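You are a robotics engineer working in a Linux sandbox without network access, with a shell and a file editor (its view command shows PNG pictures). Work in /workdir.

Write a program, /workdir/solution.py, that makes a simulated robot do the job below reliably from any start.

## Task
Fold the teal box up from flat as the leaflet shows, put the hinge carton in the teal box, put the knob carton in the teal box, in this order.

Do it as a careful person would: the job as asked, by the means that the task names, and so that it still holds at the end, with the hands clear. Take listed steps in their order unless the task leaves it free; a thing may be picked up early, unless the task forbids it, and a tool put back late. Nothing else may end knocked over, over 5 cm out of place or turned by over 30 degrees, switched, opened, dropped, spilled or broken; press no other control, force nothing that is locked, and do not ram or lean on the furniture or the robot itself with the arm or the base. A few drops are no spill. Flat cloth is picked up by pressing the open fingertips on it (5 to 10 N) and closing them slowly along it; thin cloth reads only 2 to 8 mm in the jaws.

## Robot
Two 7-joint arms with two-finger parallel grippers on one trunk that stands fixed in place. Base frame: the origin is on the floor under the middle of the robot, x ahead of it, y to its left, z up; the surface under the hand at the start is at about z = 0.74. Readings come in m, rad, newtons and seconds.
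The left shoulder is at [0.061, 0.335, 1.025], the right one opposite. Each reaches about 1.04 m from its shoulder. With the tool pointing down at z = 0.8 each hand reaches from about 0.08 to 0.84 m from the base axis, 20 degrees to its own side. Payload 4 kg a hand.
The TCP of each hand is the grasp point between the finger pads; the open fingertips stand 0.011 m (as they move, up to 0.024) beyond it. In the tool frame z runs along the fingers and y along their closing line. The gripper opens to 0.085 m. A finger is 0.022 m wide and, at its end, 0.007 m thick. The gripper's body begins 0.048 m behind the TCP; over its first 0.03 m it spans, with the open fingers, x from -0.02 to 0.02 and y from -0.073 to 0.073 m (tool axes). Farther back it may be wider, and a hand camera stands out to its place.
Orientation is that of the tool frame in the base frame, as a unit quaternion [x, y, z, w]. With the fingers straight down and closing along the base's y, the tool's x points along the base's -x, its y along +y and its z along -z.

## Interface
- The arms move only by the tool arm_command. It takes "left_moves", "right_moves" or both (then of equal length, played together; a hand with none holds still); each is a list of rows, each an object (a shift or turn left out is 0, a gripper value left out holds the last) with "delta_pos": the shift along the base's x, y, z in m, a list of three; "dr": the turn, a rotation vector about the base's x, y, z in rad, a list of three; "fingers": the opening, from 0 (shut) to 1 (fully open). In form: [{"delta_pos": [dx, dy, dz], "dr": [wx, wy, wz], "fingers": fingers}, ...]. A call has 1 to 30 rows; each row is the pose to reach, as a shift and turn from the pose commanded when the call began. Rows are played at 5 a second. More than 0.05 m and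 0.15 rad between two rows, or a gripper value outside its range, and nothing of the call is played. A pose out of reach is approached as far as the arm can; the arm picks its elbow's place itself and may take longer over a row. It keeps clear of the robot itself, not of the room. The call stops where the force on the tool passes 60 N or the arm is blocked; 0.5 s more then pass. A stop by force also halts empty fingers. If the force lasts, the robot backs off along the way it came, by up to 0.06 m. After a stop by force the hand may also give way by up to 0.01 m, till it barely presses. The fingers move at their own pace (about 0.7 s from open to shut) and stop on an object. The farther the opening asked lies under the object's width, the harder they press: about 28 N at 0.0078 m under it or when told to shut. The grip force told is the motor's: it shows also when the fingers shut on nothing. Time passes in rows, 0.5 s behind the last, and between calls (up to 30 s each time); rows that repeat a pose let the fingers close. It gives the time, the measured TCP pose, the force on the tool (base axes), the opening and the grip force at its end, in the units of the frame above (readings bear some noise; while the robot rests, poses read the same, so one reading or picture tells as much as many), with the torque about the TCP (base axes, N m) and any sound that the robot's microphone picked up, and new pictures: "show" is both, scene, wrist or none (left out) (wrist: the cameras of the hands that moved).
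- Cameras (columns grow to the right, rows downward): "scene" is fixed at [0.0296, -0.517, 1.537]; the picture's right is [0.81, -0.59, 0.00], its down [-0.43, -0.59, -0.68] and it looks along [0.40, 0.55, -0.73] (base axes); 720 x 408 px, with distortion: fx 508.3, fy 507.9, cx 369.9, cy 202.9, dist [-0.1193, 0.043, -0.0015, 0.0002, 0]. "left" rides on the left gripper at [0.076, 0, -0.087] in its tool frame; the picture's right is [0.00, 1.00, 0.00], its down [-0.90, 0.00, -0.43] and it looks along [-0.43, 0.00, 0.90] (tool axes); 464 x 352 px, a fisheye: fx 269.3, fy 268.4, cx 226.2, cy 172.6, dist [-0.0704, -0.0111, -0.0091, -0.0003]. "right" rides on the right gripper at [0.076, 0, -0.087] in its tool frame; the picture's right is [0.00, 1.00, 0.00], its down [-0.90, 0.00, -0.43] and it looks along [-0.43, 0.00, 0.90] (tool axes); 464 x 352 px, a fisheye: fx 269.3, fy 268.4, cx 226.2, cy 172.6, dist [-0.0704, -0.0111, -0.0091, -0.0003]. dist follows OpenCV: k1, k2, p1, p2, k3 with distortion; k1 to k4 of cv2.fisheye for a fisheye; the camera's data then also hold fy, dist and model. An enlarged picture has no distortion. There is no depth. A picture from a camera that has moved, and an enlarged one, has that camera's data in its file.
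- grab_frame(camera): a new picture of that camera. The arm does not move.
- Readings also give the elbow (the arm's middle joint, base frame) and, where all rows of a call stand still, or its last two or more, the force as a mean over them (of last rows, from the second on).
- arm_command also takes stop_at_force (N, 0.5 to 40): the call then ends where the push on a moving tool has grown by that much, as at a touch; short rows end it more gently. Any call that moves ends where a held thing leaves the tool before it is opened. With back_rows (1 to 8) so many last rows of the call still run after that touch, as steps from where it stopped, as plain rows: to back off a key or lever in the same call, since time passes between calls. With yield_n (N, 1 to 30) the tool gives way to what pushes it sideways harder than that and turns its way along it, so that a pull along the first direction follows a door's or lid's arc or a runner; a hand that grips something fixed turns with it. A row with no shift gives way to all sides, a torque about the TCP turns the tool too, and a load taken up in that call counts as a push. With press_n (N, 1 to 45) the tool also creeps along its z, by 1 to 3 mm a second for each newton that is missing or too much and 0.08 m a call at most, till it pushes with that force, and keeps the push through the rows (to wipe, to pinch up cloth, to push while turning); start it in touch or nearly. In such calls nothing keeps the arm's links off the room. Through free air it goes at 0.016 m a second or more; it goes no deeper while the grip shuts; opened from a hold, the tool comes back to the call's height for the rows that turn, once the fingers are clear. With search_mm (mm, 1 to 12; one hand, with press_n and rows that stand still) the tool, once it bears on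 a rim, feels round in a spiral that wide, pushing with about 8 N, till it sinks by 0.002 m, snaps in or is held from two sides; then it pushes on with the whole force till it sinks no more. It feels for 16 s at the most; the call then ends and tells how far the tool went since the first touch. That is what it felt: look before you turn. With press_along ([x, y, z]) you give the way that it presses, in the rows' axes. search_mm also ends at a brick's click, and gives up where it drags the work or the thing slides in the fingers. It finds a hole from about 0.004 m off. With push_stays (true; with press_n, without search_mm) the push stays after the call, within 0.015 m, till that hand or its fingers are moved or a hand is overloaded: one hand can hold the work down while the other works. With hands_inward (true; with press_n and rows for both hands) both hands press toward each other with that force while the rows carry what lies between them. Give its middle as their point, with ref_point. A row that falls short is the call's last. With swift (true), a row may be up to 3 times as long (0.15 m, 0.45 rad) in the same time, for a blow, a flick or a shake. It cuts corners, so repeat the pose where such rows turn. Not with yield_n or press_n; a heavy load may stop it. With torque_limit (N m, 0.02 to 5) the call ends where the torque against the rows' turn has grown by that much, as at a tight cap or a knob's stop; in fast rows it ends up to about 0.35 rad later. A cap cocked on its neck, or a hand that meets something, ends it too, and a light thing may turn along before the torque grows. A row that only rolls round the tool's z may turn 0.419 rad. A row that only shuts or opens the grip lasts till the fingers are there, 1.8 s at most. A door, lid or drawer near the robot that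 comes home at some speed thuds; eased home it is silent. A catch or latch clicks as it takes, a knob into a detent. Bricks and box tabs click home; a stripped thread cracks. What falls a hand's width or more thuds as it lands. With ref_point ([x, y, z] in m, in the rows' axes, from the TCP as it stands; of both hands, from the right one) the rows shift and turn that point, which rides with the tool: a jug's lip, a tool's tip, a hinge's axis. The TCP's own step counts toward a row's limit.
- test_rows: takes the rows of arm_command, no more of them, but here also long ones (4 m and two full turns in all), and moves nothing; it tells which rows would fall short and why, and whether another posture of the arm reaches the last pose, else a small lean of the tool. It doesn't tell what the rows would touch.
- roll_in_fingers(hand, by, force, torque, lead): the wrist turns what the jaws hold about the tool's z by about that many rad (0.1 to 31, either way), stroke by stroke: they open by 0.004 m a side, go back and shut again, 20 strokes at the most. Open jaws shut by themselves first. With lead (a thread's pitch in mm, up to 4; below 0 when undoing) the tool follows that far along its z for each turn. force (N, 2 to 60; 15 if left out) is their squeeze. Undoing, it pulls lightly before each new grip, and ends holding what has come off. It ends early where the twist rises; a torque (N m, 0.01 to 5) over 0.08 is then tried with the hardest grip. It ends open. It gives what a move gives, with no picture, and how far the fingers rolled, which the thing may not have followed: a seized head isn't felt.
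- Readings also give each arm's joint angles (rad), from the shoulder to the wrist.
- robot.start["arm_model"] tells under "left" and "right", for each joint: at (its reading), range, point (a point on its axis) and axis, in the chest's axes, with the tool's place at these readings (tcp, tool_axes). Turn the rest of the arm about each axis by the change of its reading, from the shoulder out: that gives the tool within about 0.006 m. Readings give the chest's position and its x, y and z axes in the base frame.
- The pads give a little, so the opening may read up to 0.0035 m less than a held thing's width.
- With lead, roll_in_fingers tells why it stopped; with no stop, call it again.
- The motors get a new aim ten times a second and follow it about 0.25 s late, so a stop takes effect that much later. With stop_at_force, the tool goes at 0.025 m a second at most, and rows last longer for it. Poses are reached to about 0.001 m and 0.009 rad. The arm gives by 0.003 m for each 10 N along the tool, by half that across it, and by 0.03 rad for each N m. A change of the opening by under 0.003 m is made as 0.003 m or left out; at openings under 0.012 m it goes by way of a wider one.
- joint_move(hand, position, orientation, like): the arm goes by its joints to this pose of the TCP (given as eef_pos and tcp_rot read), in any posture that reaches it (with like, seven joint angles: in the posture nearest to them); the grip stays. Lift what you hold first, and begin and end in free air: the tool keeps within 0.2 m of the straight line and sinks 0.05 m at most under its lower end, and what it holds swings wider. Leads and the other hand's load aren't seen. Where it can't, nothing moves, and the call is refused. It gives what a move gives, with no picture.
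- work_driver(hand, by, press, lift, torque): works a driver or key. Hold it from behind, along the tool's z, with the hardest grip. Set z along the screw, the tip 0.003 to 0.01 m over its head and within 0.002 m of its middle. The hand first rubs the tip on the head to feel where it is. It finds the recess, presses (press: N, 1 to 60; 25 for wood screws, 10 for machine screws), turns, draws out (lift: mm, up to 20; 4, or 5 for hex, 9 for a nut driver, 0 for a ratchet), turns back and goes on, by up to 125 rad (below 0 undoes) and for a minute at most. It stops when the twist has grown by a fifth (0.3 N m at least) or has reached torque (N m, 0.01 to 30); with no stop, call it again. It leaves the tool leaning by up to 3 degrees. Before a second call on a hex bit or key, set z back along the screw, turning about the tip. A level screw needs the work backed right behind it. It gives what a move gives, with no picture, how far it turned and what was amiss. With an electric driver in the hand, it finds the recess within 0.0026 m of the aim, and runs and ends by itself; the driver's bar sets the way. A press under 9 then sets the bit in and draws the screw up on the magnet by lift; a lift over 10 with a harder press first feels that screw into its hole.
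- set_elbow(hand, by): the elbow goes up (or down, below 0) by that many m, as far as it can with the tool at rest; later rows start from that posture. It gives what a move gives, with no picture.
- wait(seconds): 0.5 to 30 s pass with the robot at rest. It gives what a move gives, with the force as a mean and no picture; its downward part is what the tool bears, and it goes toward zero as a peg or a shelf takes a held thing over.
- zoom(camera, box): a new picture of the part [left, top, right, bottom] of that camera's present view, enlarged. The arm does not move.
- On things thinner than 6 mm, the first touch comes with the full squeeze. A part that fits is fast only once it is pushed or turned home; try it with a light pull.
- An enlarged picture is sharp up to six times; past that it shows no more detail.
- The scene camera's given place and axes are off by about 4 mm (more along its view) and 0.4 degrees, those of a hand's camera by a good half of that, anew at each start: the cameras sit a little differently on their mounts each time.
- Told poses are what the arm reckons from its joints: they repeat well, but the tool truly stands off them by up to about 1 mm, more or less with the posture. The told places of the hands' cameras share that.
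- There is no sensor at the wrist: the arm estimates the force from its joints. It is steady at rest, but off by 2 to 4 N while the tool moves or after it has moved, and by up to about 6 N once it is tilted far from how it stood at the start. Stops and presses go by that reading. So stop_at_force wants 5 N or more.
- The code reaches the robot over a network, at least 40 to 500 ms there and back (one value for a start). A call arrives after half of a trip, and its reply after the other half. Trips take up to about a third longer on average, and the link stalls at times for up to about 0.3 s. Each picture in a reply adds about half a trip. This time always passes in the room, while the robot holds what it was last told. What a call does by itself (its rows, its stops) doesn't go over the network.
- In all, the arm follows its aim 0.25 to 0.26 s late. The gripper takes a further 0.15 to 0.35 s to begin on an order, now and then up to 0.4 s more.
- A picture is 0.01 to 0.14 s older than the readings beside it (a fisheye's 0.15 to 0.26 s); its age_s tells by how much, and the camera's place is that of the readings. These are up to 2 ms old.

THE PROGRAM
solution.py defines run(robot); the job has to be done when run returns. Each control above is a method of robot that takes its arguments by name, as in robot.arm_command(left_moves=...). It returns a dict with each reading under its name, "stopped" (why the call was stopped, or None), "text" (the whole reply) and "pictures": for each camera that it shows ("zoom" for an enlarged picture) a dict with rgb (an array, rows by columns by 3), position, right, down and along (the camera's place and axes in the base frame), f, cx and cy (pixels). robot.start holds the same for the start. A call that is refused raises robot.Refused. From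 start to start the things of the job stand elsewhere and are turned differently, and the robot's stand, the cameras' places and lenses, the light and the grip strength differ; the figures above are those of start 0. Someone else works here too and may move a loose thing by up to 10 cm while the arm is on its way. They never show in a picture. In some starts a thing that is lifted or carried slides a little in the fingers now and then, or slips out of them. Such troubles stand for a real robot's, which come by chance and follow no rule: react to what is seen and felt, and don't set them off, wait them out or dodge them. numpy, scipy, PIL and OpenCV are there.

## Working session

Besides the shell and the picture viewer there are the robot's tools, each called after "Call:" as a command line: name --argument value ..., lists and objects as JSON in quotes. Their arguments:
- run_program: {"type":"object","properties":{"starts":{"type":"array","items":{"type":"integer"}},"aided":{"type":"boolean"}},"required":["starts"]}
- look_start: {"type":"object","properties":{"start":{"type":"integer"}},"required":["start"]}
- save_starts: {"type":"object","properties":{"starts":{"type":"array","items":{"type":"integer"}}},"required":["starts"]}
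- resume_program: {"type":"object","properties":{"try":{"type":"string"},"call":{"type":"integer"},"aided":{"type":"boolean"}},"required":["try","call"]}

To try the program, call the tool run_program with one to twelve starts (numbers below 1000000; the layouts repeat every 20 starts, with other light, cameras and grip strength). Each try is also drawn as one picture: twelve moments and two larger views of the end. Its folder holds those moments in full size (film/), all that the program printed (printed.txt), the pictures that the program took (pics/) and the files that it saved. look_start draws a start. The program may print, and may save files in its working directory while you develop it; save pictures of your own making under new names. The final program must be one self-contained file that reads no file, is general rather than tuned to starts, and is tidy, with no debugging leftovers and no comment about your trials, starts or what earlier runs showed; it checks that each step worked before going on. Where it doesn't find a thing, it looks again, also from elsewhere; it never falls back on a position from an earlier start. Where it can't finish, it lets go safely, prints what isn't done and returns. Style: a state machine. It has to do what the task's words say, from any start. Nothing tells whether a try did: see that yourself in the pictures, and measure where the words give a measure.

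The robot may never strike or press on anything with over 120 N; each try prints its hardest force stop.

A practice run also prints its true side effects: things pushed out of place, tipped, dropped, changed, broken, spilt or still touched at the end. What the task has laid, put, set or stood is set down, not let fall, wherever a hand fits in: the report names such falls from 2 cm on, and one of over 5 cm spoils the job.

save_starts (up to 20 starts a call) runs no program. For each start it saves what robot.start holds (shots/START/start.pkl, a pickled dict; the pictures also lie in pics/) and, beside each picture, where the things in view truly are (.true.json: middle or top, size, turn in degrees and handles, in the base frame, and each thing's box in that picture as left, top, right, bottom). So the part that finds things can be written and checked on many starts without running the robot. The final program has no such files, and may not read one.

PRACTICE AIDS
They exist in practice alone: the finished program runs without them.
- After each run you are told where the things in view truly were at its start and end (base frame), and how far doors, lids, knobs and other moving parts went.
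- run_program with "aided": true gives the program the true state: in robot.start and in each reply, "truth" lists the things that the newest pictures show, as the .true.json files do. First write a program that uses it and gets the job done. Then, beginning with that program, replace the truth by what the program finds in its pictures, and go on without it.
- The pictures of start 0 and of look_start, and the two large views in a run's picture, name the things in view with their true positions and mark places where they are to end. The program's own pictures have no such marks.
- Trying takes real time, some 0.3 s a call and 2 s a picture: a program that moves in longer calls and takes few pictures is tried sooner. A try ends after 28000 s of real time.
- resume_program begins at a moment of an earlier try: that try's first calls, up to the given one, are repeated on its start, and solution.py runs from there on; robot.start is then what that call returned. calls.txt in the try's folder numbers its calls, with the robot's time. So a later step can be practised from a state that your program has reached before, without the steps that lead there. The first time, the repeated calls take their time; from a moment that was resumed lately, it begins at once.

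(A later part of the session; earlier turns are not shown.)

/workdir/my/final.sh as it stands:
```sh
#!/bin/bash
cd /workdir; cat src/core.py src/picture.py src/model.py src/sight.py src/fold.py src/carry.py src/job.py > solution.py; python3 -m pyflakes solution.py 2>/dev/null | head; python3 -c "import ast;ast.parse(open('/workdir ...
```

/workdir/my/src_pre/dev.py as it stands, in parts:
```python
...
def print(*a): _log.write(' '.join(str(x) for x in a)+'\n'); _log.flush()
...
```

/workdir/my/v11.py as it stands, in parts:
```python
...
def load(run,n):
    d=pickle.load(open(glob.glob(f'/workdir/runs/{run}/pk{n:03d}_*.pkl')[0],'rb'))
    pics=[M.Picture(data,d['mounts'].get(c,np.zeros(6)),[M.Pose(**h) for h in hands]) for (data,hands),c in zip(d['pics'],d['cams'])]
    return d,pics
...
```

View /workdir/runs/074_start119/film.png

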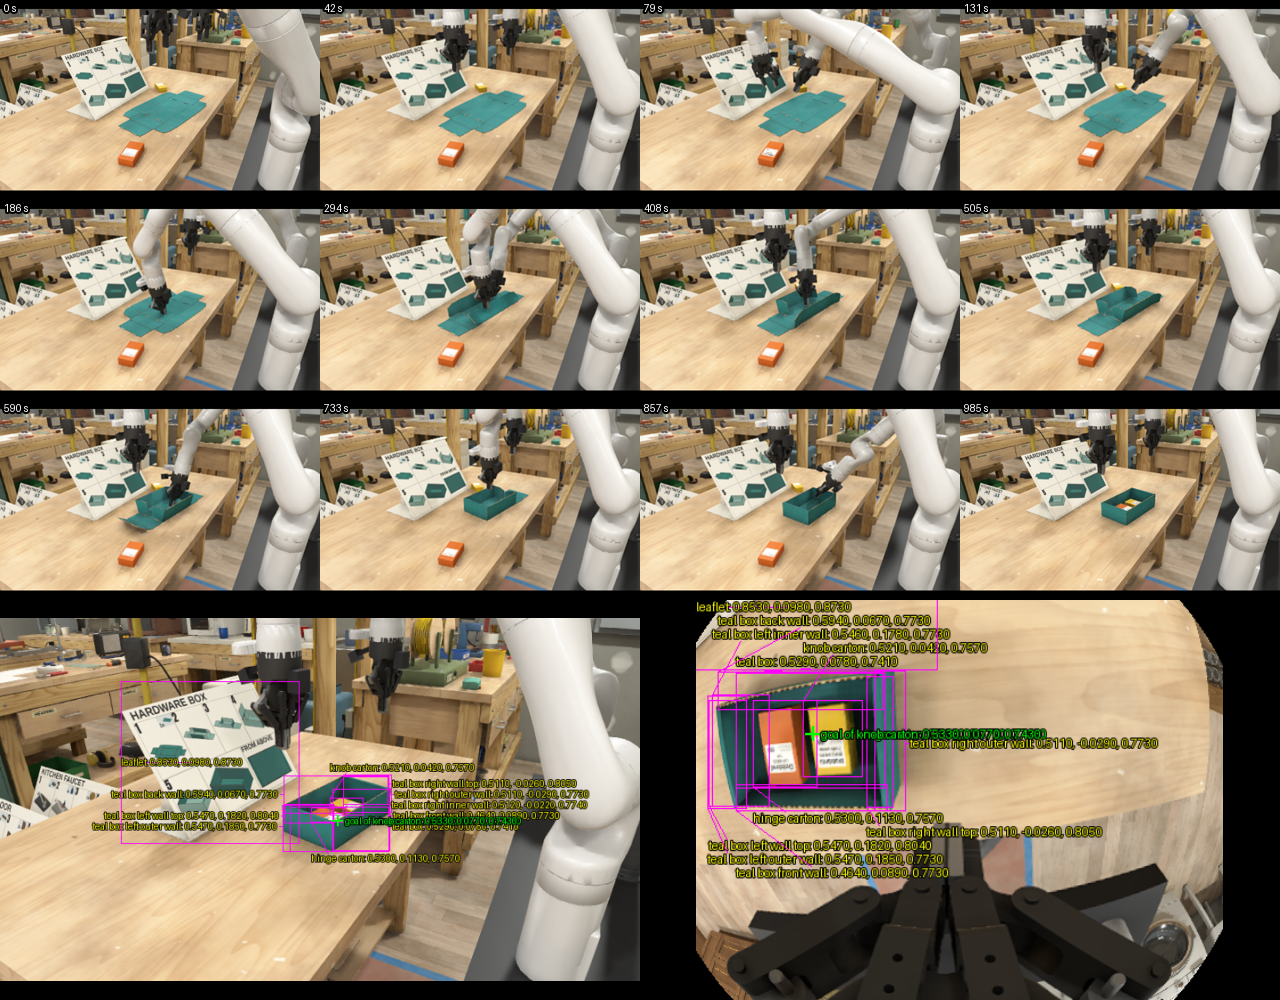

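```bash
cd /workdir; python3 - <<'EOF'
import json,glob,collections
S=collections.defaultdict(collections.Counter); R=collections.defaultdict(list)
for f in glob.glob('shots/*/pics/*scene*.true.json')+glob.glob('shots/*/*scene*.true.json'):
    d=json.load(open(f)); d=d if isinstance(d,list) else d.get('things',d)
    for t in d:
        if t['name'] in('teal box','hinge carton','knob carton','leaflet'):
            S[t['name']][str(t.get('size'))+str(t.get('foot_top_z'))]+=1; R[t['name']].append(t['centre'][:2]+[t['yaw']%180])
import numpy as np
for k in S: print(k,dict(S[k]),np.min(R[k],0),np.max(R[k],0))
EOF
```

```text
teal box {'[0.216, 0.133, 0.003][0.74, 0.743]': 60} [ 0.376 -0.121 47.   ] [  0.575   0.123 119.   ]
hinge carton {'[0.052, 0.095, 0.028][0.74, 0.768]': 60} [0.273 0.245 2.   ] [  0.605   0.471 170.   ]
knob carton {'[0.045, 0.08, 0.028][0.74, 0.768]': 60} [ 0.337 -0.455  1.   ] [ 6.89e-01 -1.27e-01  1.73e+02]
leaflet {'[0.42, 0.193, 0.265][0.74, 1.005]': 29} [ 0.711 -0.162 76.   ] [  0.859   0.206 101.   ]
```

```bash
cd /workdir; cp -r src my/src_074; my/final.sh; grep -n -i -E 'truth|spy|pickle|open\(|debug|start [0-9]|trial' solution.py; nproc
```

```text
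 1530  8704 71913 solution.py
643:            trials = np.tile(values, (len(states) + 1, 1))
644:            trials[1:, index] = states
645:            values = min(trials, key=lambda trial: np.square(residual(trial)).sum() + (trial != values).any())
2
```

Call:
run_program --starts '[200,201,202,203,204,205,216,217,218,219]' --aided false

```text
start 200: the program ran to its end; ended at 830 s after 377 calls; force stops 0; side effects: none; picture: runs/075_start200/film.png
truly, at the start (base frame, m): teal box middle [0.465, -0.081, 0.741], turned 47.0 degrees; hinge carton middle [0.482, 0.276, 0.754], turned 142.0 degrees; teal box inside top [0.462, -0.079, 0.743], turned 47.0 degrees; knob carton middle [0.379, -0.346, 0.754], turned -152.0 degrees; teal box right back ear middle [0.486, 0.083, 0.741], turned to 0.0 degrees (shut 90.0, open 0.0); teal box right inner wall middle [0.608, 0.072, 0.741], turned to 0.0 degrees (shut 90.0, open 0.0); teal box right wall top middle [0.584, 0.047, 0.741], turned to 0.0 degrees (shut 90.0, open 0.0); teal box right outer wall middle [0.561, 0.021, 0.741], turned to 0.0 degrees (shut 90.0, open 0.0); teal box left front ear middle [0.444, -0.246, 0.741], turned to 0.0 degrees (shut 90.0, open 0.0); teal box front wall middle [0.537, -0.148, 0.741], turned to 0.0 degrees (shut 90.0, open 0.0); teal box back wall middle [0.393, -0.014, 0.741], turned to 0.0 degrees (shut 90.0, open 0.0); teal box left outer wall middle [0.37, -0.184, 0.741], turned to 0.0 degrees (shut 90.0, open 0.0); teal box left wall top middle [0.346, -0.209, 0.741], turned to 0.0 degrees (shut 90.0, open 0.0); leaflet middle [0.781, 0.004, 0.873], turned -92.0 degrees; teal box right front ear middle [0.628, -0.049, 0.741], turned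 to 0.0 degrees (shut 90.0, open 0.0); teal box left inner wall middle [0.323, -0.234, 0.741], turned to 0.0 degrees (shut 90.0, open 0.0)
truly, at the end (base frame, m): teal box middle [0.475, -0.087, 0.741], turned 45.0 degrees; hinge carton middle [0.498, -0.063, 0.757], turned -135.0 degrees; teal box inside top [0.473, -0.084, 0.743], turned 45.0 degrees; knob carton middle [0.448, -0.113, 0.757], turned 45.0 degrees; teal box right wall top middle [0.55, -0.013, 0.804], turned to 93.5 degrees (shut 90.0, open 0.0); teal box left wall top middle [0.401, -0.162, 0.804], turned to 91.5 degrees (shut 90.0, open 0.0); teal box right outer wall middle [0.552, -0.011, 0.773], turned to 89.6 degrees (shut 90.0, open 0.0); teal box left outer wall middle [0.399, -0.164, 0.773], turned to 89.6 degrees (shut 90.0, open 0.0); teal box right inner wall middle [0.547, -0.016, 0.773], turned to 85.8 degrees (shut 90.0, open 0.0); teal box left inner wall middle [0.404, -0.159, 0.773], turned to 87.8 degrees (shut 90.0, open 0.0); teal box right front ear middle [0.576, -0.039, 0.772], turned to 89.6 degrees (shut 90.0, open 0.0); teal box left front ear middle [0.427, -0.188, 0.772], turned to 89.6 degrees (shut 90.0, open 0.0); leaflet middle [0.781, 0.004, 0.873], turned -92.0 degrees; teal box back wall middle [0.429, -0.041, 0.773], turned to 90.6 degrees (shut 90.0, open 0.0); teal box front wall middle [0.523, -0.135, 0.773], turned to 89.4 degrees (shut 90.0, open 0.0)
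truly, parts that move: teal box right back ear turns from 90 (shut) to 0 (open) degrees: 0 at the start, -22.9 to 154.3 on the way, 89.6 at the end; teal box right inner wall turns from 90 (shut) to 0 (open) degrees: 0 at the start, 0 to 125.7 on the way, 85.8 at the end; teal box right wall top turns from 90 (shut) to 0 (open) degrees: 0 at the start, 0 to 94.9 on the way, 93.5 at the end; teal box right outer wall turns from 90 (shut) to 0 (open) degrees: 0 at the start, 0 to 90.5 on the way, 89.6 at the end; teal box left front ear turns from 90 (shut) to 0 (open) degrees: 0 at the start, -19.3 to 156.3 on the way, 89.6 at the end; teal box front wall turns from 90 (shut) to 0 (open) degrees: 0 at the start, 0 to 143.4 on the way, 89.4 at the end; teal box back wall turns from 90 (shut) to 0 (open) degrees: 0 at the start, 0 to 144.6 on the way, 90.6 at the end; teal box left outer wall turns from 90 (shut) to 0 (open) degrees: 0 at the start, 0 to 90.5 on the way, 89.6 at the end
The box is folded and both cartons are in it.

start 201: the program ran to its end; ended at 698 s after 378 calls; force stops 0; side effects: none; picture: runs/075_start201/film.png
truly, at the start (base frame, m): teal box middle [0.441, 0.046, 0.741], turned -105.0 degrees; hinge carton middle [0.543, 0.356, 0.754], turned 78.0 degrees; teal box inside top [0.445, 0.045, 0.743], turned -105.0 degrees; knob carton middle [0.417, -0.383, 0.754], turned 51.0 degrees; teal box right back ear middle [0.499, -0.11, 0.741], turned to 0.0 degrees (shut 90.0, open 0.0); teal box right inner wall middle [0.386, -0.156, 0.741], turned to 0.0 degrees (shut 90.0, open 0.0); teal box right wall top middle [0.395, -0.123, 0.741], turned to 0.0 degrees (shut 90.0, open 0.0); teal box right outer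 wall middle [0.404, -0.089, 0.741], turned to 0.0 degrees (shut 90.0, open 0.0); teal box back wall middle [0.536, 0.02, 0.741], turned to 0.0 degrees (shut 90.0, open 0.0); teal box left outer wall middle [0.478, 0.181, 0.741], turned to 0.0 degrees (shut 90.0, open 0.0); teal box left front ear middle [0.384, 0.202, 0.741], turned to 0.0 degrees (shut 90.0, open 0.0); teal box left wall top middle [0.487, 0.214, 0.741], turned to 0.0 degrees (shut 90.0, open 0.0); teal box left inner wall middle [0.497, 0.248, 0.741], turned to 0.0 degrees (shut 90.0, open 0.0); teal box front wall middle [0.346, 0.072, 0.741], turned to 0.0 degrees (shut 90.0, open 0.0); teal box right front ear middle [0.312, -0.058, 0.741], turned to 0.0 degrees (shut 90.0, open 0.0); teal box left back ear middle [0.57, 0.15, 0.741], turned to 0.0 degrees (shut 90.0, open 0.0)
truly, at the end (base frame, m): teal box middle [0.448, 0.048, 0.741], turned -107.0 degrees; hinge carton middle [0.456, 0.082, 0.757], turned 73.0 degrees; teal box inside top [0.452, 0.047, 0.743], turned -107.0 degrees; knob carton middle [0.437, 0.012, 0.757], turned -106.0 degrees; teal box right wall top middle [0.418, -0.053, 0.804], turned to 91.1 degrees (shut 90.0, open 0.0); teal box left wall top middle [0.478, 0.149, 0.804], turned to 92.1 degrees (shut 90.0, open 0.0); teal box right outer wall middle [0.417, -0.056, 0.773], turned to 89.6 degrees (shut 90.0, open 0.0); teal box left outer wall middle [0.479, 0.152, 0.773], turned to 89.6 degrees (shut 90.0, open 0.0); teal box right inner wall middle [0.419, -0.049, 0.773], turned to 88.2 degrees (shut 90.0, open 0.0); teal box left inner wall middle [0.477, 0.145, 0.773], turned to 87.2 degrees (shut 90.0, open 0.0); teal box right back ear middle [0.453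, -0.063, 0.772], turned to 89.6 degrees (shut 90.0, open 0.0); teal box left back ear middle [0.514, 0.138, 0.772], turned to 89.6 degrees (shut 90.0, open 0.0); teal box front wall middle [0.385, 0.067, 0.773], turned to 90.1 degrees (shut 90.0, open 0.0); teal box back wall middle [0.512, 0.029, 0.773], turned to 89.4 degrees (shut 90.0, open 0.0); leaflet middle [0.781, -0.003, 0.873], turned -99.0 degrees
truly, parts that move: teal box right back ear turns from 90 (shut) to 0 (open) degrees: 0 at the start, -17.4 to 155.9 on the way, 89.6 at the end; teal box right inner wall turns from 90 (shut) to 0 (open) degrees: 0 at the start, 0 to 133 on the way, 88.2 at the end; teal box right wall top turns from 90 (shut) to 0 (open) degrees: 0 at the start, 0 to 92.4 on the way, 91.1 at the end; teal box right outer wall turns from 90 (shut) to 0 (open) degrees: 0 at the start, 0 to 90.5 on the way, 89.6 at the end; teal box back wall turns from 90 (shut) to 0 (open) degrees: 0 at the start, 0 to 142.6 on the way, 89.4 at the end; teal box left outer wall turns from 90 (shut) to 0 (open) degrees: 0 at the start, 0 to 90.5 on the way, 89.6 at the end; teal box left front ear turns from 90 (shut) to 0 (open) degrees: 0 at the start, -21.8 to 154.7 on the way, 89.6 at the end; teal box left wall top turns from 90 (shut) to 0 (open) degrees: 0 at the start, -0.5 to 93.2 on the way, 92.1 at the end
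The box is folded and both cartons are in it.

start 202: the program ran to its end; ended at 713 s after 379 calls; force stops 0; side effects: none; picture: runs/075_start202/film.png
truly, at the start (base frame, m): teal box middle [0.441, 0.123, 0.741], turned 83.0 degrees; hinge carton middle [0.36, 0.434, 0.754], turned 170.0 degrees; teal box inside top [0.437, 0.123, 0.743], turned 83.0 degrees; knob carton middle [0.429, -0.259, 0.754], turned -113.0 degrees; teal box left front ear middle [0.521, -0.023, 0.741], turned to 0.0 degrees (shut 90.0, open 0.0); teal box left inner wall middle [0.416, -0.085, 0.741], turned to 0.0 degrees (shut 90.0, open 0.0); teal box left wall top middle [0.42, -0.051, 0.741], turned to 0.0 degrees (shut 90.0, open 0.0); teal box left outer wall middle [0.424, -0.016, 0.741], turned to 0.0 degrees (shut 90.0, open 0.0); leaflet middle [0.717, 0.064, 0.873], turned -100.0 degrees; teal box front wall middle [0.539, 0.111, 0.741], turned to 0.0 degrees (shut 90.0, open 0.0); teal box left back ear middle [0.329, 0.001, 0.741], turned to 0.0 degrees (shut 90.0, open 0.0); teal box right inner wall middle [0.466, 0.33, 0.741], turned to 0.0 degrees (shut 90.0, open 0.0); teal box right wall top middle [0.462, 0.296, 0.741], turned to 0.0 degrees (shut 90.0, open 0.0); teal box right outer wall middle [0.458, 0.262, 0.741], turned to 0.0 degrees (shut 90.0, open 0.0); teal box right front ear middle [0.554, 0.245, 0.741], turned to 0.0 degrees (shut 90.0, open 0.0); teal box back wall middle [0.344, 0.135, 0.741], turned to 0.0 degrees (shut 90.0, open 0.0)
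truly, at the end (base frame, m): teal box middle [0.446, 0.123, 0.741], turned 83.0 degrees; hinge carton middle [0.447, 0.158, 0.757], turned -97.0 degrees; teal box inside top [0.442, 0.124, 0.743], turned 83.0 degrees; knob carton middle [0.44, 0.086, 0.757], turned -96.0 degrees; teal box left wall top middle [0.434, 0.019, 0.804], turned to 92.9 degrees (shut 90.0, open 0.0); teal box right wall top middle [0.458, 0.228, 0.804], turned to 92.9 degrees (shut 90.0, open 0.0); teal box left outer wall middle [0.433, 0.015, 0.773], turned to 89.6 degrees (shut 90.0, open 0.0); teal box right outer wall middle [0.458, 0.231, 0.773], turned to 89.6 degrees (shut 90.0, open 0.0); teal box left inner wall middle [0.434, 0.022, 0.773], turned to 86.5 degrees (shut 90.0, open 0.0); teal box right inner wall middle [0.457, 0.224, 0.773], turned to 86.5 degrees (shut 90.0, open 0.0); teal box left front ear middle [0.47, 0.014, 0.772], turned to 89.6 degrees (shut 90.0, open 0.0); teal box right front ear middle [0.494, 0.223, 0.772], turned to 89.6 degrees (shut 90.0, open 0.0); teal box back wall middle [0.38, 0.131, 0.773], turned to 90.1 degrees (shut 90.0, open 0.0); teal box front wall middle [0.512, 0.115, 0.773], turned to 89.4 degrees (shut 90.0, open 0.0); leaflet middle [0.717, 0.064, 0.873], turned -100.0 degrees
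truly, parts that move: teal box left front ear turns from 90 (shut) to 0 (open) degrees: 0 at the start, -14.5 to 155.3 on the way, 89.6 at the end; teal box left inner wall turns from 90 (shut) to 0 (open) degrees: 0 at the start, 0 to 132.1 on the way, 86.5 at the end; teal box left wall top turns from 90 (shut) to 0 (open) degrees: 0 at the start, 0 to 93.9 on the way, 92.9 at the end; teal box left outer wall turns from 90 (shut) to 0 (open) degrees: 0 at the start, 0 to 90.5 on the way, 89.6 at the end; teal box front wall turns from 90 (shut) to 0 (open) degrees: 0 at the start, 0 to 141.8 on the way, 89.4 at the end; teal box left back ear turns from 90 (shut) to 0 (open) degrees: 0 at the start, -22.7 to 156.2 on the way, 89.6 at the end; teal box right inner wall turns from 90 (shut) to 0 (open) degrees: 0 at the start, 0 to 130.8 on the way, 86.5 at the end; teal box right wall top turns from 90 (shut) to 0 (open) degrees: 0 at the start, -0.4 to 94 on the way, 92.9 at the end
The box is folded and both cartons are in it.

start 203: the program ran to its end; ended at 771 s after 384 calls; force stops 0; side effects: none; picture: runs/075_start203/film.png
truly, at the start (base frame, m): teal box middle [0.482, -0.005, 0.741], turned 119.0 degrees; hinge carton middle [0.605, 0.299, 0.754], turned -170.0 degrees; teal box inside top [0.479, -0.007, 0.743], turned 119.0 degrees; knob carton middle [0.38, -0.31, 0.754], turned -123.0 degrees; teal box right front ear middle [0.502, 0.16, 0.741], turned to 0.0 degrees (shut 90.0, open 0.0); teal box left inner wall middle [0.584, -0.188, 0.741], turned to 0.0 degrees (shut 90.0, open 0.0); teal box left back ear middle [0.463, -0.17, 0.741], turned to 0.0 degrees (shut 90.0, open 0.0); teal box left wall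 top middle [0.567, -0.158, 0.741], turned to 0.0 degrees (shut 90.0, open 0.0); teal box right inner wall middle [0.381, 0.178, 0.741], turned to 0.0 degrees (shut 90.0, open 0.0); teal box right wall top middle [0.398, 0.148, 0.741], turned to 0.0 degrees (shut 90.0, open 0.0); teal box left outer wall middle [0.55, -0.128, 0.741], turned to 0.0 degrees (shut 90.0, open 0.0); teal box right outer wall middle [0.414, 0.117, 0.741], turned to 0.0 degrees (shut 90.0, open 0.0); teal box front wall middle [0.568, 0.042, 0.741], turned to 0.0 degrees (shut 90.0, open 0.0); teal box left front ear middle [0.632, -0.076, 0.741], turned to 0.0 degrees (shut 90.0, open 0.0); teal box right back ear middle [0.332, 0.066, 0.741], turned to 0.0 degrees (shut 90.0, open 0.0); teal box back wall middle [0.396, -0.053, 0.741], turned to 0.0 degrees (shut 90.0, open 0.0)
truly, at the end (base frame, m): teal box middle [0.482, -0.016, 0.741], turned 121.0 degrees; hinge carton middle [0.462, 0.009, 0.757], turned -59.0 degrees; teal box inside top [0.479, -0.018, 0.743], turned 121.0 degrees; knob carton middle [0.502, -0.051, 0.757], turned 121.0 degrees; teal box right wall top middle [0.428, 0.074, 0.804], turned to 92.5 degrees (shut 90.0, open 0.0); teal box left wall top middle [0.536, -0.106, 0.804], turned to 93.7 degrees (shut 90.0, open 0.0); teal box right outer wall middle [0.426, 0.077, 0.773], turned to 89.6 degrees (shut 90.0, open 0.0); teal box left outer wall middle [0.538, -0.109, 0.773], turned to 89.6 degrees (shut 90.0, open 0.0); teal box right inner wall middle [0.43, 0.07, 0.773], turned to 86.8 degrees (shut 90.0, open 0.0); teal box left inner wall middle [0.534, -0.103, 0.773], turned to 85.6 degrees (shut 90.0, open 0.0); teal box right front ear middle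 [0.459, 0.093, 0.772], turned to 89.6 degrees (shut 90.0, open 0.0); teal box left front ear middle [0.568, -0.087, 0.772], turned to 89.6 degrees (shut 90.0, open 0.0); teal box back wall middle [0.425, -0.051, 0.773], turned to 90.5 degrees (shut 90.0, open 0.0); teal box front wall middle [0.539, 0.018, 0.773], turned to 89.4 degrees (shut 90.0, open 0.0); leaflet middle [0.795, 0.015, 0.873], turned -102.0 degrees
truly, parts that move: teal box right front ear turns from 90 (shut) to 0 (open) degrees: 0 at the start, -19.1 to 155.7 on the way, 89.6 at the end; teal box left inner wall turns from 90 (shut) to 0 (open) degrees: 0 at the start, 0 to 130.5 on the way, 85.6 at the end; teal box left back ear turns from 90 (shut) to 0 (open) degrees: 0 at the start, -19.9 to 153 on the way, 89.6 at the end; teal box left wall top turns from 90 (shut) to 0 (open) degrees: 0 at the start, 0 to 94.9 on the way, 93.7 at the end; teal box right inner wall turns from 90 (shut) to 0 (open) degrees: 0 at the start, 0 to 132.3 on the way, 86.8 at the end; teal box right wall top turns from 90 (shut) to 0 (open) degrees: 0 at the start, 0 to 93.6 on the way, 92.5 at the end; teal box left outer wall turns from 90 (shut) to 0 (open) degrees: 0 at the start, 0 to 90.6 on the way, 89.6 at the end; teal box right outer wall turns from 90 (shut) to 0 (open) degrees: 0 at the start, 0 to 90.9 on the way, 89.6 at the end
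The box is folded and both cartons are in it.

start 204: the program ran to its end; ended at 725 s after 376 calls; force stops 0; side effects: none; picture: runs/075_start204/film.png
truly, at the start (base frame, m): teal box middle [0.414, 0.021, 0.741], turned -99.0 degrees; hinge carton middle [0.528, 0.362, 0.754], turned -172.0 degrees; teal box inside top [0.418, 0.021, 0.743], turned -99.0 degrees; knob carton middle [0.378, -0.332, 0.754], turned -47.0 degrees; teal box right wall top middle [0.388, -0.152, 0.741], turned to 0.0 degrees (shut 90.0, open 0.0); teal box right inner wall middle [0.383, -0.186, 0.741], turned to 0.0 degrees (shut 90.0, open 0.0); teal box right outer wall middle [0.393, -0.117, 0.741], turned to 0.0 degrees (shut 90.0, open 0.0); teal box left inner wall middle [0.445, 0.228, 0.741], turned to 0.0 degrees (shut 90.0, open 0.0); teal box right back ear middle [0.49, -0.127, 0.741], turned to 0.0 degrees (shut 90.0, open 0.0); teal box left wall top middle [0.44, 0.194, 0.741], turned to 0.0 degrees (shut 90.0, open 0.0); leaflet middle [0.712, 0.171, 0.873], turned -93.0 degrees; teal box left outer wall middle [0.435, 0.16, 0.741], turned to 0.0 degrees (shut 90.0, open 0.0); teal box left back ear middle [0.53, 0.14, 0.741], turned to 0.0 degrees (shut 90.0, open 0.0); teal box right front ear middle [0.298, -0.098, 0.741], turned to 0.0 degrees (shut 90.0, open 0.0); teal box left front ear middle [0.338, 0.169, 0.741], turned to 0.0 degrees (shut 90.0, open 0.0); teal box back wall middle [0.511, 0.007, 0.741], turned to 0.0 degrees (shut 90.0, open 0.0)
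truly, at the end (base frame, m): teal box middle [0.422, 0.022, 0.741], turned -100.0 degrees; hinge carton middle [0.427, 0.056, 0.757], turned -100.0 degrees; teal box inside top [0.426, 0.021, 0.743], turned -100.0 degrees; knob carton middle [0.414, -0.013, 0.757], turned -100.0 degrees; teal box right wall top middle [0.403, -0.082, 0.804], turned to 91.5 degrees (shut 90.0, open 0.0); teal box left wall top middle [0.441, 0.125, 0.804], turned to 92.7 degrees (shut 90.0, open 0.0); teal box right outer wall middle [0.403, -0.085, 0.773], turned to 89.6 degrees (shut 90.0, open 0.0); teal box left outer wall middle [0.442, 0.129, 0.773], turned to 89.6 degrees (shut 90.0, open 0.0); teal box right inner wall middle [0.404, -0.078, 0.773], turned to 87.9 degrees (shut 90.0, open 0.0); teal box left inner wall middle [0.44, 0.122, 0.773], turned to 86.6 degrees (shut 90.0, open 0.0); teal box right back ear middle [0.44, -0.088, 0.772], turned to 89.6 degrees (shut 90.0, open 0.0); teal box left back ear middle [0.477, 0.119, 0.772], turned to 89.6 degrees (shut 90.0, open 0.0); teal box front wall middle [0.356, 0.034, 0.773], turned to 89.4 degrees (shut 90.0, open 0.0); teal box back wall middle [0.488, 0.01, 0.773], turned to 89.4 degrees (shut 90.0, open 0.0); leaflet middle [0.712, 0.171, 0.873], turned -93.0 degrees
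truly, parts that move: teal box right wall top turns from 90 (shut) to 0 (open) degrees: 0 at the start, 0 to 92.7 on the way, 91.5 at the end; teal box right inner wall turns from 90 (shut) to 0 (open) degrees: 0 at the start, 0 to 130.2 on the way, 87.9 at the end; teal box right outer wall turns from 90 (shut) to 0 (open) degrees: 0 at the start, 0 to 90.5 on the way, 89.6 at the end; teal box left inner wall turns from 90 (shut) to 0 (open) degrees: 0 at the start, 0 to 128.1 on the way, 86.6 at the end; teal box right back ear turns from 90 (shut) to 0 (open) degrees: 0 at the start, -17.1 to 155.5 on the way, 89.6 at the end; teal box left wall top turns from 90 (shut) to 0 (open) degrees: 0 at the start, 0 to 93.9 on the way, 92.7 at the end; teal box left outer wall turns from 90 (shut) to 0 (open) degrees: 0 at the start, 0 to 91.1 on the way, 89.6 at the end; teal box left back ear turns from 90 (shut) to 0 (open) degrees: 0 at the start, -17.1 to 157.1 on the way, 89.6 at the end
The box is folded and both cartons are in it.

start 205: the program ran to its end; ended at 720 s after 403 calls; force stops 0; side effects: none; picture: runs/075_start205/film.png
truly, at the start (base frame, m): teal box middle [0.443, 0.008, 0.741], turned -99.0 degrees; hinge carton middle [0.459, 0.326, 0.754], turned -61.0 degrees; teal box inside top [0.447, 0.008, 0.743], turned -99.0 degrees; knob carton middle [0.48, -0.314, 0.754], turned 126.0 degrees; teal box left inner wall middle [0.476, 0.215, 0.741], turned to 0.0 degrees (shut 90.0, open 0.0); teal box left wall top middle [0.471, 0.181, 0.741], turned to 0.0 degrees (shut 90.0, open 0.0); teal box right inner wall middle [0.409, -0.198, 0.741], turned to 0.0 degrees (shut 90.0, open 0.0); teal box right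 wall top middle [0.415, -0.164, 0.741], turned to 0.0 degrees (shut 90.0, open 0.0); teal box right outer wall middle [0.421, -0.13, 0.741], turned to 0.0 degrees (shut 90.0, open 0.0); teal box left outer wall middle [0.465, 0.147, 0.741], turned to 0.0 degrees (shut 90.0, open 0.0); teal box right back ear middle [0.517, -0.14, 0.741], turned to 0.0 degrees (shut 90.0, open 0.0); teal box left back ear middle [0.56, 0.126, 0.741], turned to 0.0 degrees (shut 90.0, open 0.0); teal box right front ear middle [0.326, -0.109, 0.741], turned to 0.0 degrees (shut 90.0, open 0.0); teal box left front ear middle [0.369, 0.157, 0.741], turned to 0.0 degrees (shut 90.0, open 0.0); leaflet middle [0.739, 0.031, 0.873], turned -94.0 degrees; teal box back wall middle [0.54, -0.007, 0.741], turned to 0.0 degrees (shut 90.0, open 0.0)
truly, at the end (base frame, m): teal box middle [0.453, 0.004, 0.741], turned -102.0 degrees; hinge carton middle [0.459, 0.037, 0.757], turned -102.0 degrees; teal box inside top [0.457, 0.004, 0.743], turned -102.0 degrees; knob carton middle [0.445, -0.033, 0.757], turned 79.0 degrees; teal box left wall top middle [0.474, 0.108, 0.804], turned to 92.8 degrees (shut 90.0, open 0.0); teal box right wall top middle [0.432, -0.099, 0.804], turned to 92.9 degrees (shut 90.0, open 0.0); teal box left outer wall middle [0.475, 0.111, 0.773], turned to 89.6 degrees (shut 90.0, open 0.0); teal box right outer wall middle [0.431, -0.102, 0.773], turned to 89.6 degrees (shut 90.0, open 0.0); teal box left inner wall middle [0.473, 0.104, 0.773], turned to 86.5 degrees (shut 90.0, open 0.0); teal box right inner wall middle [0.433, -0.095, 0.773], turned to 86.5 degrees (shut 90.0, open 0.0); teal box left back ear middle [0.51, 0.1, 0.772], turned to 89.6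 degrees (shut 90.0, open 0.0); teal box right back ear middle [0.468, -0.106, 0.772], turned to 89.6 degrees (shut 90.0, open 0.0); teal box front wall middle [0.388, 0.018, 0.773], turned to 90.6 degrees (shut 90.0, open 0.0); teal box back wall middle [0.518, -0.009, 0.773], turned to 89.4 degrees (shut 90.0, open 0.0); leaflet middle [0.739, 0.031, 0.873], turned -94.0 degrees
truly, parts that move: teal box left inner wall turns from 90 (shut) to 0 (open) degrees: 0 at the start, 0 to 131 on the way, 86.5 at the end; teal box left wall top turns from 90 (shut) to 0 (open) degrees: 0 at the start, 0 to 94 on the way, 92.8 at the end; teal box right inner wall turns from 90 (shut) to 0 (open) degrees: 0 at the start, 0 to 127.7 on the way, 86.5 at the end; teal box right wall top turns from 90 (shut) to 0 (open) degrees: 0 at the start, -0.4 to 93.9 on the way, 92.9 at the end; teal box right outer wall turns from 90 (shut) to 0 (open) degrees: 0 at the start, 0 to 90.6 on the way, 89.6 at the end; teal box left outer wall turns from 90 (shut) to 0 (open) degrees: 0 at the start, 0 to 91 on the way, 89.6 at the end; teal box right back ear turns from 90 (shut) to 0 (open) degrees: 0 at the start, -17 to 155.1 on the way, 89.6 at the end; teal box left back ear turns from 90 (shut) to 0 (open) degrees: 0 at the start, -17 to 158.2 on the way, 89.6 at the end
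The box is folded and both cartons are in it.

start 216: the program ran to its end; ended at 790 s after 383 calls; force stops 0; side effects: none; picture: runs/075_start216/film.png
truly, at the start (base frame, m): teal box middle [0.549, 0.048, 0.741], turned 69.0 degrees; hinge carton middle [0.505, 0.445, 0.754], turned 14.0 degrees; teal box inside top [0.546, 0.049, 0.743], turned 69.0 degrees; knob carton middle [0.58, -0.29, 0.754], turned -105.0 degrees; teal box right inner wall middle [0.623, 0.244, 0.741], turned to 0.0 degrees (shut 90.0, open 0.0); teal box left inner wall middle [0.476, -0.148, 0.741], turned to 0.0 degrees (shut 90.0, open 0.0); teal box right back ear middle [0.506, 0.208, 0.741], turned to 0.0 degrees (shut 90.0, open 0.0); teal box left wall top middle [0.488, -0.116, 0.741], turned to 0.0 degrees (shut 90.0, open 0.0); teal box right wall top middle [0.611, 0.212, 0.741], turned to 0.0 degrees (shut 90.0, open 0.0); teal box left outer wall middle [0.5, -0.083, 0.741], turned to 0.0 degrees (shut 90.0, open 0.0); teal box right outer wall middle [0.599, 0.179, 0.741], turned to 0.0 degrees (shut 90.0, open 0.0); teal box left front ear middle [0.593, -0.112, 0.741], turned to 0.0 degrees (shut 90.0, open 0.0); teal box left back ear middle [0.411, -0.044, 0.741], turned to 0.0 degrees (shut 90.0, open 0.0); teal box right front ear middle [0.687, 0.14, 0.741], turned to 0.0 degrees (shut 90.0, open 0.0); teal box back wall middle [0.457, 0.083, 0.741], turned to 0.0 degrees (shut 90.0, open 0.0); teal box front wall middle [0.641, 0.014, 0.741], turned to 0.0 degrees (shut 90.0, open 0.0)
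truly, at the end (base frame, m): teal box middle [0.55, 0.053, 0.741], turned 68.0 degrees; hinge carton middle [0.559, 0.087, 0.757], turned 68.0 degrees; teal box inside top [0.546, 0.055, 0.743], turned 68.0 degrees; knob carton middle [0.535, 0.018, 0.757], turned -112.0 degrees; teal box left wall top middle [0.51, -0.044, 0.804], turned to 90.6 degrees (shut 90.0, open 0.0); teal box right wall top middle [0.59, 0.151, 0.804], turned to 93.5 degrees (shut 90.0, open 0.0); teal box left outer wall middle [0.509, -0.047, 0.773], turned to 89.6 degrees (shut 90.0, open 0.0); teal box right outer wall middle [0.591, 0.154, 0.773], turned to 89.6 degrees (shut 90.0, open 0.0); teal box left inner wall middle [0.511, -0.04, 0.773], turned to 88.7 degrees (shut 90.0, open 0.0); teal box right inner wall middle [0.588, 0.147, 0.773], turned to 85.8 degrees (shut 90.0, open 0.0); teal box left front ear middle [0.544, -0.058, 0.772], turned to 89.6 degrees (shut 90.0, open 0.0); teal box right front ear middle [0.624, 0.137, 0.772], turned to 89.6 degrees (shut 90.0, open 0.0); teal box back wall middle [0.489, 0.079, 0.773], turned to 90.5 degrees (shut 90.0, open 0.0); teal box front wall middle [0.612, 0.028, 0.773], turned to 89.4 degrees (shut 90.0, open 0.0); leaflet middle [0.867, -0.058, 0.873], turned -91.0 degrees
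truly, parts that move: teal box right inner wall turns from 90 (shut) to 0 (open) degrees: 0 at the start, 0 to 132.8 on the way, 85.8 at the end; teal box left inner wall turns from 90 (shut) to 0 (open) degrees: 0 at the start, 0 to 128.9 on the way, 88.7 at the end; teal box right back ear turns from 90 (shut) to 0 (open) degrees: 0 at the start, -21.7 to 155 on the way, 89.6 at the end; teal box left wall top turns from 90 (shut) to 0 (open) degrees: 0 at the start, 0 to 91.8 on the way, 90.6 at the end; teal box right wall top turns from 90 (shut) to 0 (open) degrees: 0 at the start, 0 to 94.7 on the way, 93.5 at the end; teal box left outer wall turns from 90 (shut) to 0 (open) degrees: 0 at the start, 0 to 90.6 on the way, 89.6 at the end; teal box right outer wall turns from 90 (shut) to 0 (open) degrees: 0 at the start, 0 to 90.5 on the way, 89.6 at the end; teal box left front ear turns from 90 (shut) to 0 (open) degrees: 0 at the start, -14.3 to 155.5 on the way, 89.6 at the end
The box is folded and both cartons are in it.

start 217: the program ran to its end; ended at 715 s after 394 calls; force stops 0; side effects: none; picture: runs/075_start217/film.png
truly, at the start (base frame, m): teal box middle [0.388, 0.079, 0.741], turned -87.0 degrees; hinge carton middle [0.492, 0.415, 0.754], turned 117.0 degrees; teal box inside top [0.392, 0.079, 0.743], turned -87.0 degrees; knob carton middle [0.549, -0.209, 0.754], turned 0.0 degrees; teal box right back ear middle [0.491, -0.051, 0.741], turned to 0.0 degrees (shut 90.0, open 0.0); teal box right inner wall middle [0.399, -0.13, 0.741], turned to 0.0 degrees (shut 90.0, open 0.0); teal box right wall top middle [0.397, -0.096, 0.741], turned to 0.0 degrees (shut 90.0, open 0.0); teal box left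 back ear middle [0.478, 0.219, 0.741], turned to 0.0 degrees (shut 90.0, open 0.0); teal box right outer wall middle [0.395, -0.061, 0.741], turned to 0.0 degrees (shut 90.0, open 0.0); teal box left wall top middle [0.379, 0.254, 0.741], turned to 0.0 degrees (shut 90.0, open 0.0); teal box left inner wall middle [0.377, 0.288, 0.741], turned to 0.0 degrees (shut 90.0, open 0.0); teal box left outer wall middle [0.381, 0.219, 0.741], turned to 0.0 degrees (shut 90.0, open 0.0); leaflet middle [0.711, 0.205, 0.873], turned -83.0 degrees; teal box back wall middle [0.486, 0.084, 0.741], turned to 0.0 degrees (shut 90.0, open 0.0); teal box right front ear middle [0.298, -0.061, 0.741], turned to 0.0 degrees (shut 90.0, open 0.0); teal box left front ear middle [0.284, 0.209, 0.741], turned to 0.0 degrees (shut 90.0, open 0.0)
truly, at the end (base frame, m): teal box middle [0.407, 0.077, 0.741], turned -85.0 degrees; hinge carton middle [0.401, 0.11, 0.757], turned 95.0 degrees; teal box inside top [0.411, 0.077, 0.743], turned -85.0 degrees; knob carton middle [0.409, 0.039, 0.757], turned -85.0 degrees; teal box right wall top middle [0.415, -0.028, 0.804], turned to 92.8 degrees (shut 90.0, open 0.0); teal box left wall top middle [0.398, 0.182, 0.804], turned to 92.8 degrees (shut 90.0, open 0.0); teal box right outer wall middle [0.416, -0.031, 0.773], turned to 89.6 degrees (shut 90.0, open 0.0); teal box left outer wall middle [0.398, 0.185, 0.773], turned to 89.6 degrees (shut 90.0, open 0.0); teal box right inner wall middle [0.415, -0.024, 0.773], turned to 86.5 degrees (shut 90.0, open 0.0); teal box left inner wall middle [0.398, 0.178, 0.773], turned to 86.5 degrees (shut 90.0, open 0.0); teal box right back ear middle [0.452, -0.025, 0.772], turned to 89.6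 degrees (shut 90.0, open 0.0); teal box left back ear middle [0.435, 0.185, 0.772], turned to 89.6 degrees (shut 90.0, open 0.0); teal box front wall middle [0.341, 0.071, 0.773], turned to 90.4 degrees (shut 90.0, open 0.0); teal box back wall middle [0.473, 0.082, 0.773], turned to 89.4 degrees (shut 90.0, open 0.0); leaflet middle [0.711, 0.205, 0.873], turned -83.0 degrees
truly, parts that move: teal box right back ear turns from 90 (shut) to 0 (open) degrees: 0 at the start, -19.8 to 157.5 on the way, 89.6 at the end; teal box right inner wall turns from 90 (shut) to 0 (open) degrees: 0 at the start, 0 to 128.5 on the way, 86.5 at the end; teal box right wall top turns from 90 (shut) to 0 (open) degrees: 0 at the start, -0.4 to 93.9 on the way, 92.8 at the end; teal box left back ear turns from 90 (shut) to 0 (open) degrees: 0 at the start, -19.8 to 160.6 on the way, 89.6 at the end; teal box right outer wall turns from 90 (shut) to 0 (open) degrees: 0 at the start, 0 to 90.5 on the way, 89.6 at the end; teal box left wall top turns from 90 (shut) to 0 (open) degrees: 0 at the start, -0.5 to 94 on the way, 92.8 at the end; teal box left inner wall turns from 90 (shut) to 0 (open) degrees: 0 at the start, 0 to 126.3 on the way, 86.5 at the end; teal box left outer wall turns from 90 (shut) to 0 (open) degrees: 0 at the start, 0 to 90.5 on the way, 89.6 at the end
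Could not lift a long wall: the card lay at the table's edge
The box is folded and both cartons are in it.

start 218: the program ran to its end; ended at 822 s after 410 calls; force stops 0; side effects: none; picture: runs/075_start218/film.png
truly, at the start (base frame, m): teal box middle [0.507, -0.044, 0.741], turned 67.0 degrees; hinge carton middle [0.52, 0.335, 0.754], turned -150.0 degrees; teal box inside top [0.503, -0.042, 0.743], turned 67.0 degrees; knob carton middle [0.419, -0.312, 0.754], turned 82.0 degrees; teal box right back ear middle [0.469, 0.118, 0.741], turned to 0.0 degrees (shut 90.0, open 0.0); teal box right inner wall middle [0.587, 0.149, 0.741], turned to 0.0 degrees (shut 90.0, open 0.0); teal box right wall top middle [0.574, 0.118, 0.741], turned to 0.0 degrees (shut 90.0, open 0.0); teal box right outer wall middle [0.561, 0.086, 0.741], turned to 0.0 degrees (shut 90.0, open 0.0); teal box left wall top middle [0.439, -0.205, 0.741], turned to 0.0 degrees (shut 90.0, open 0.0); teal box left inner wall middle [0.426, -0.237, 0.741], turned to 0.0 degrees (shut 90.0, open 0.0); teal box left front ear middle [0.544, -0.205, 0.741], turned to 0.0 degrees (shut 90.0, open 0.0); teal box left outer wall middle [0.453, -0.173, 0.741], turned to 0.0 degrees (shut 90.0, open 0.0); teal box left back ear middle [0.366, -0.131, 0.741], turned to 0.0 degrees (shut 90.0, open 0.0); teal box right front ear middle [0.648, 0.044, 0.741], turned to 0.0 degrees (shut 90.0, open 0.0); teal box back wall middle [0.416, -0.006, 0.741], turned to 0.0 degrees (shut 90.0, open 0.0); teal box front wall middle [0.597, -0.081, 0.741], turned to 0.0 degrees (shut 90.0, open 0.0)
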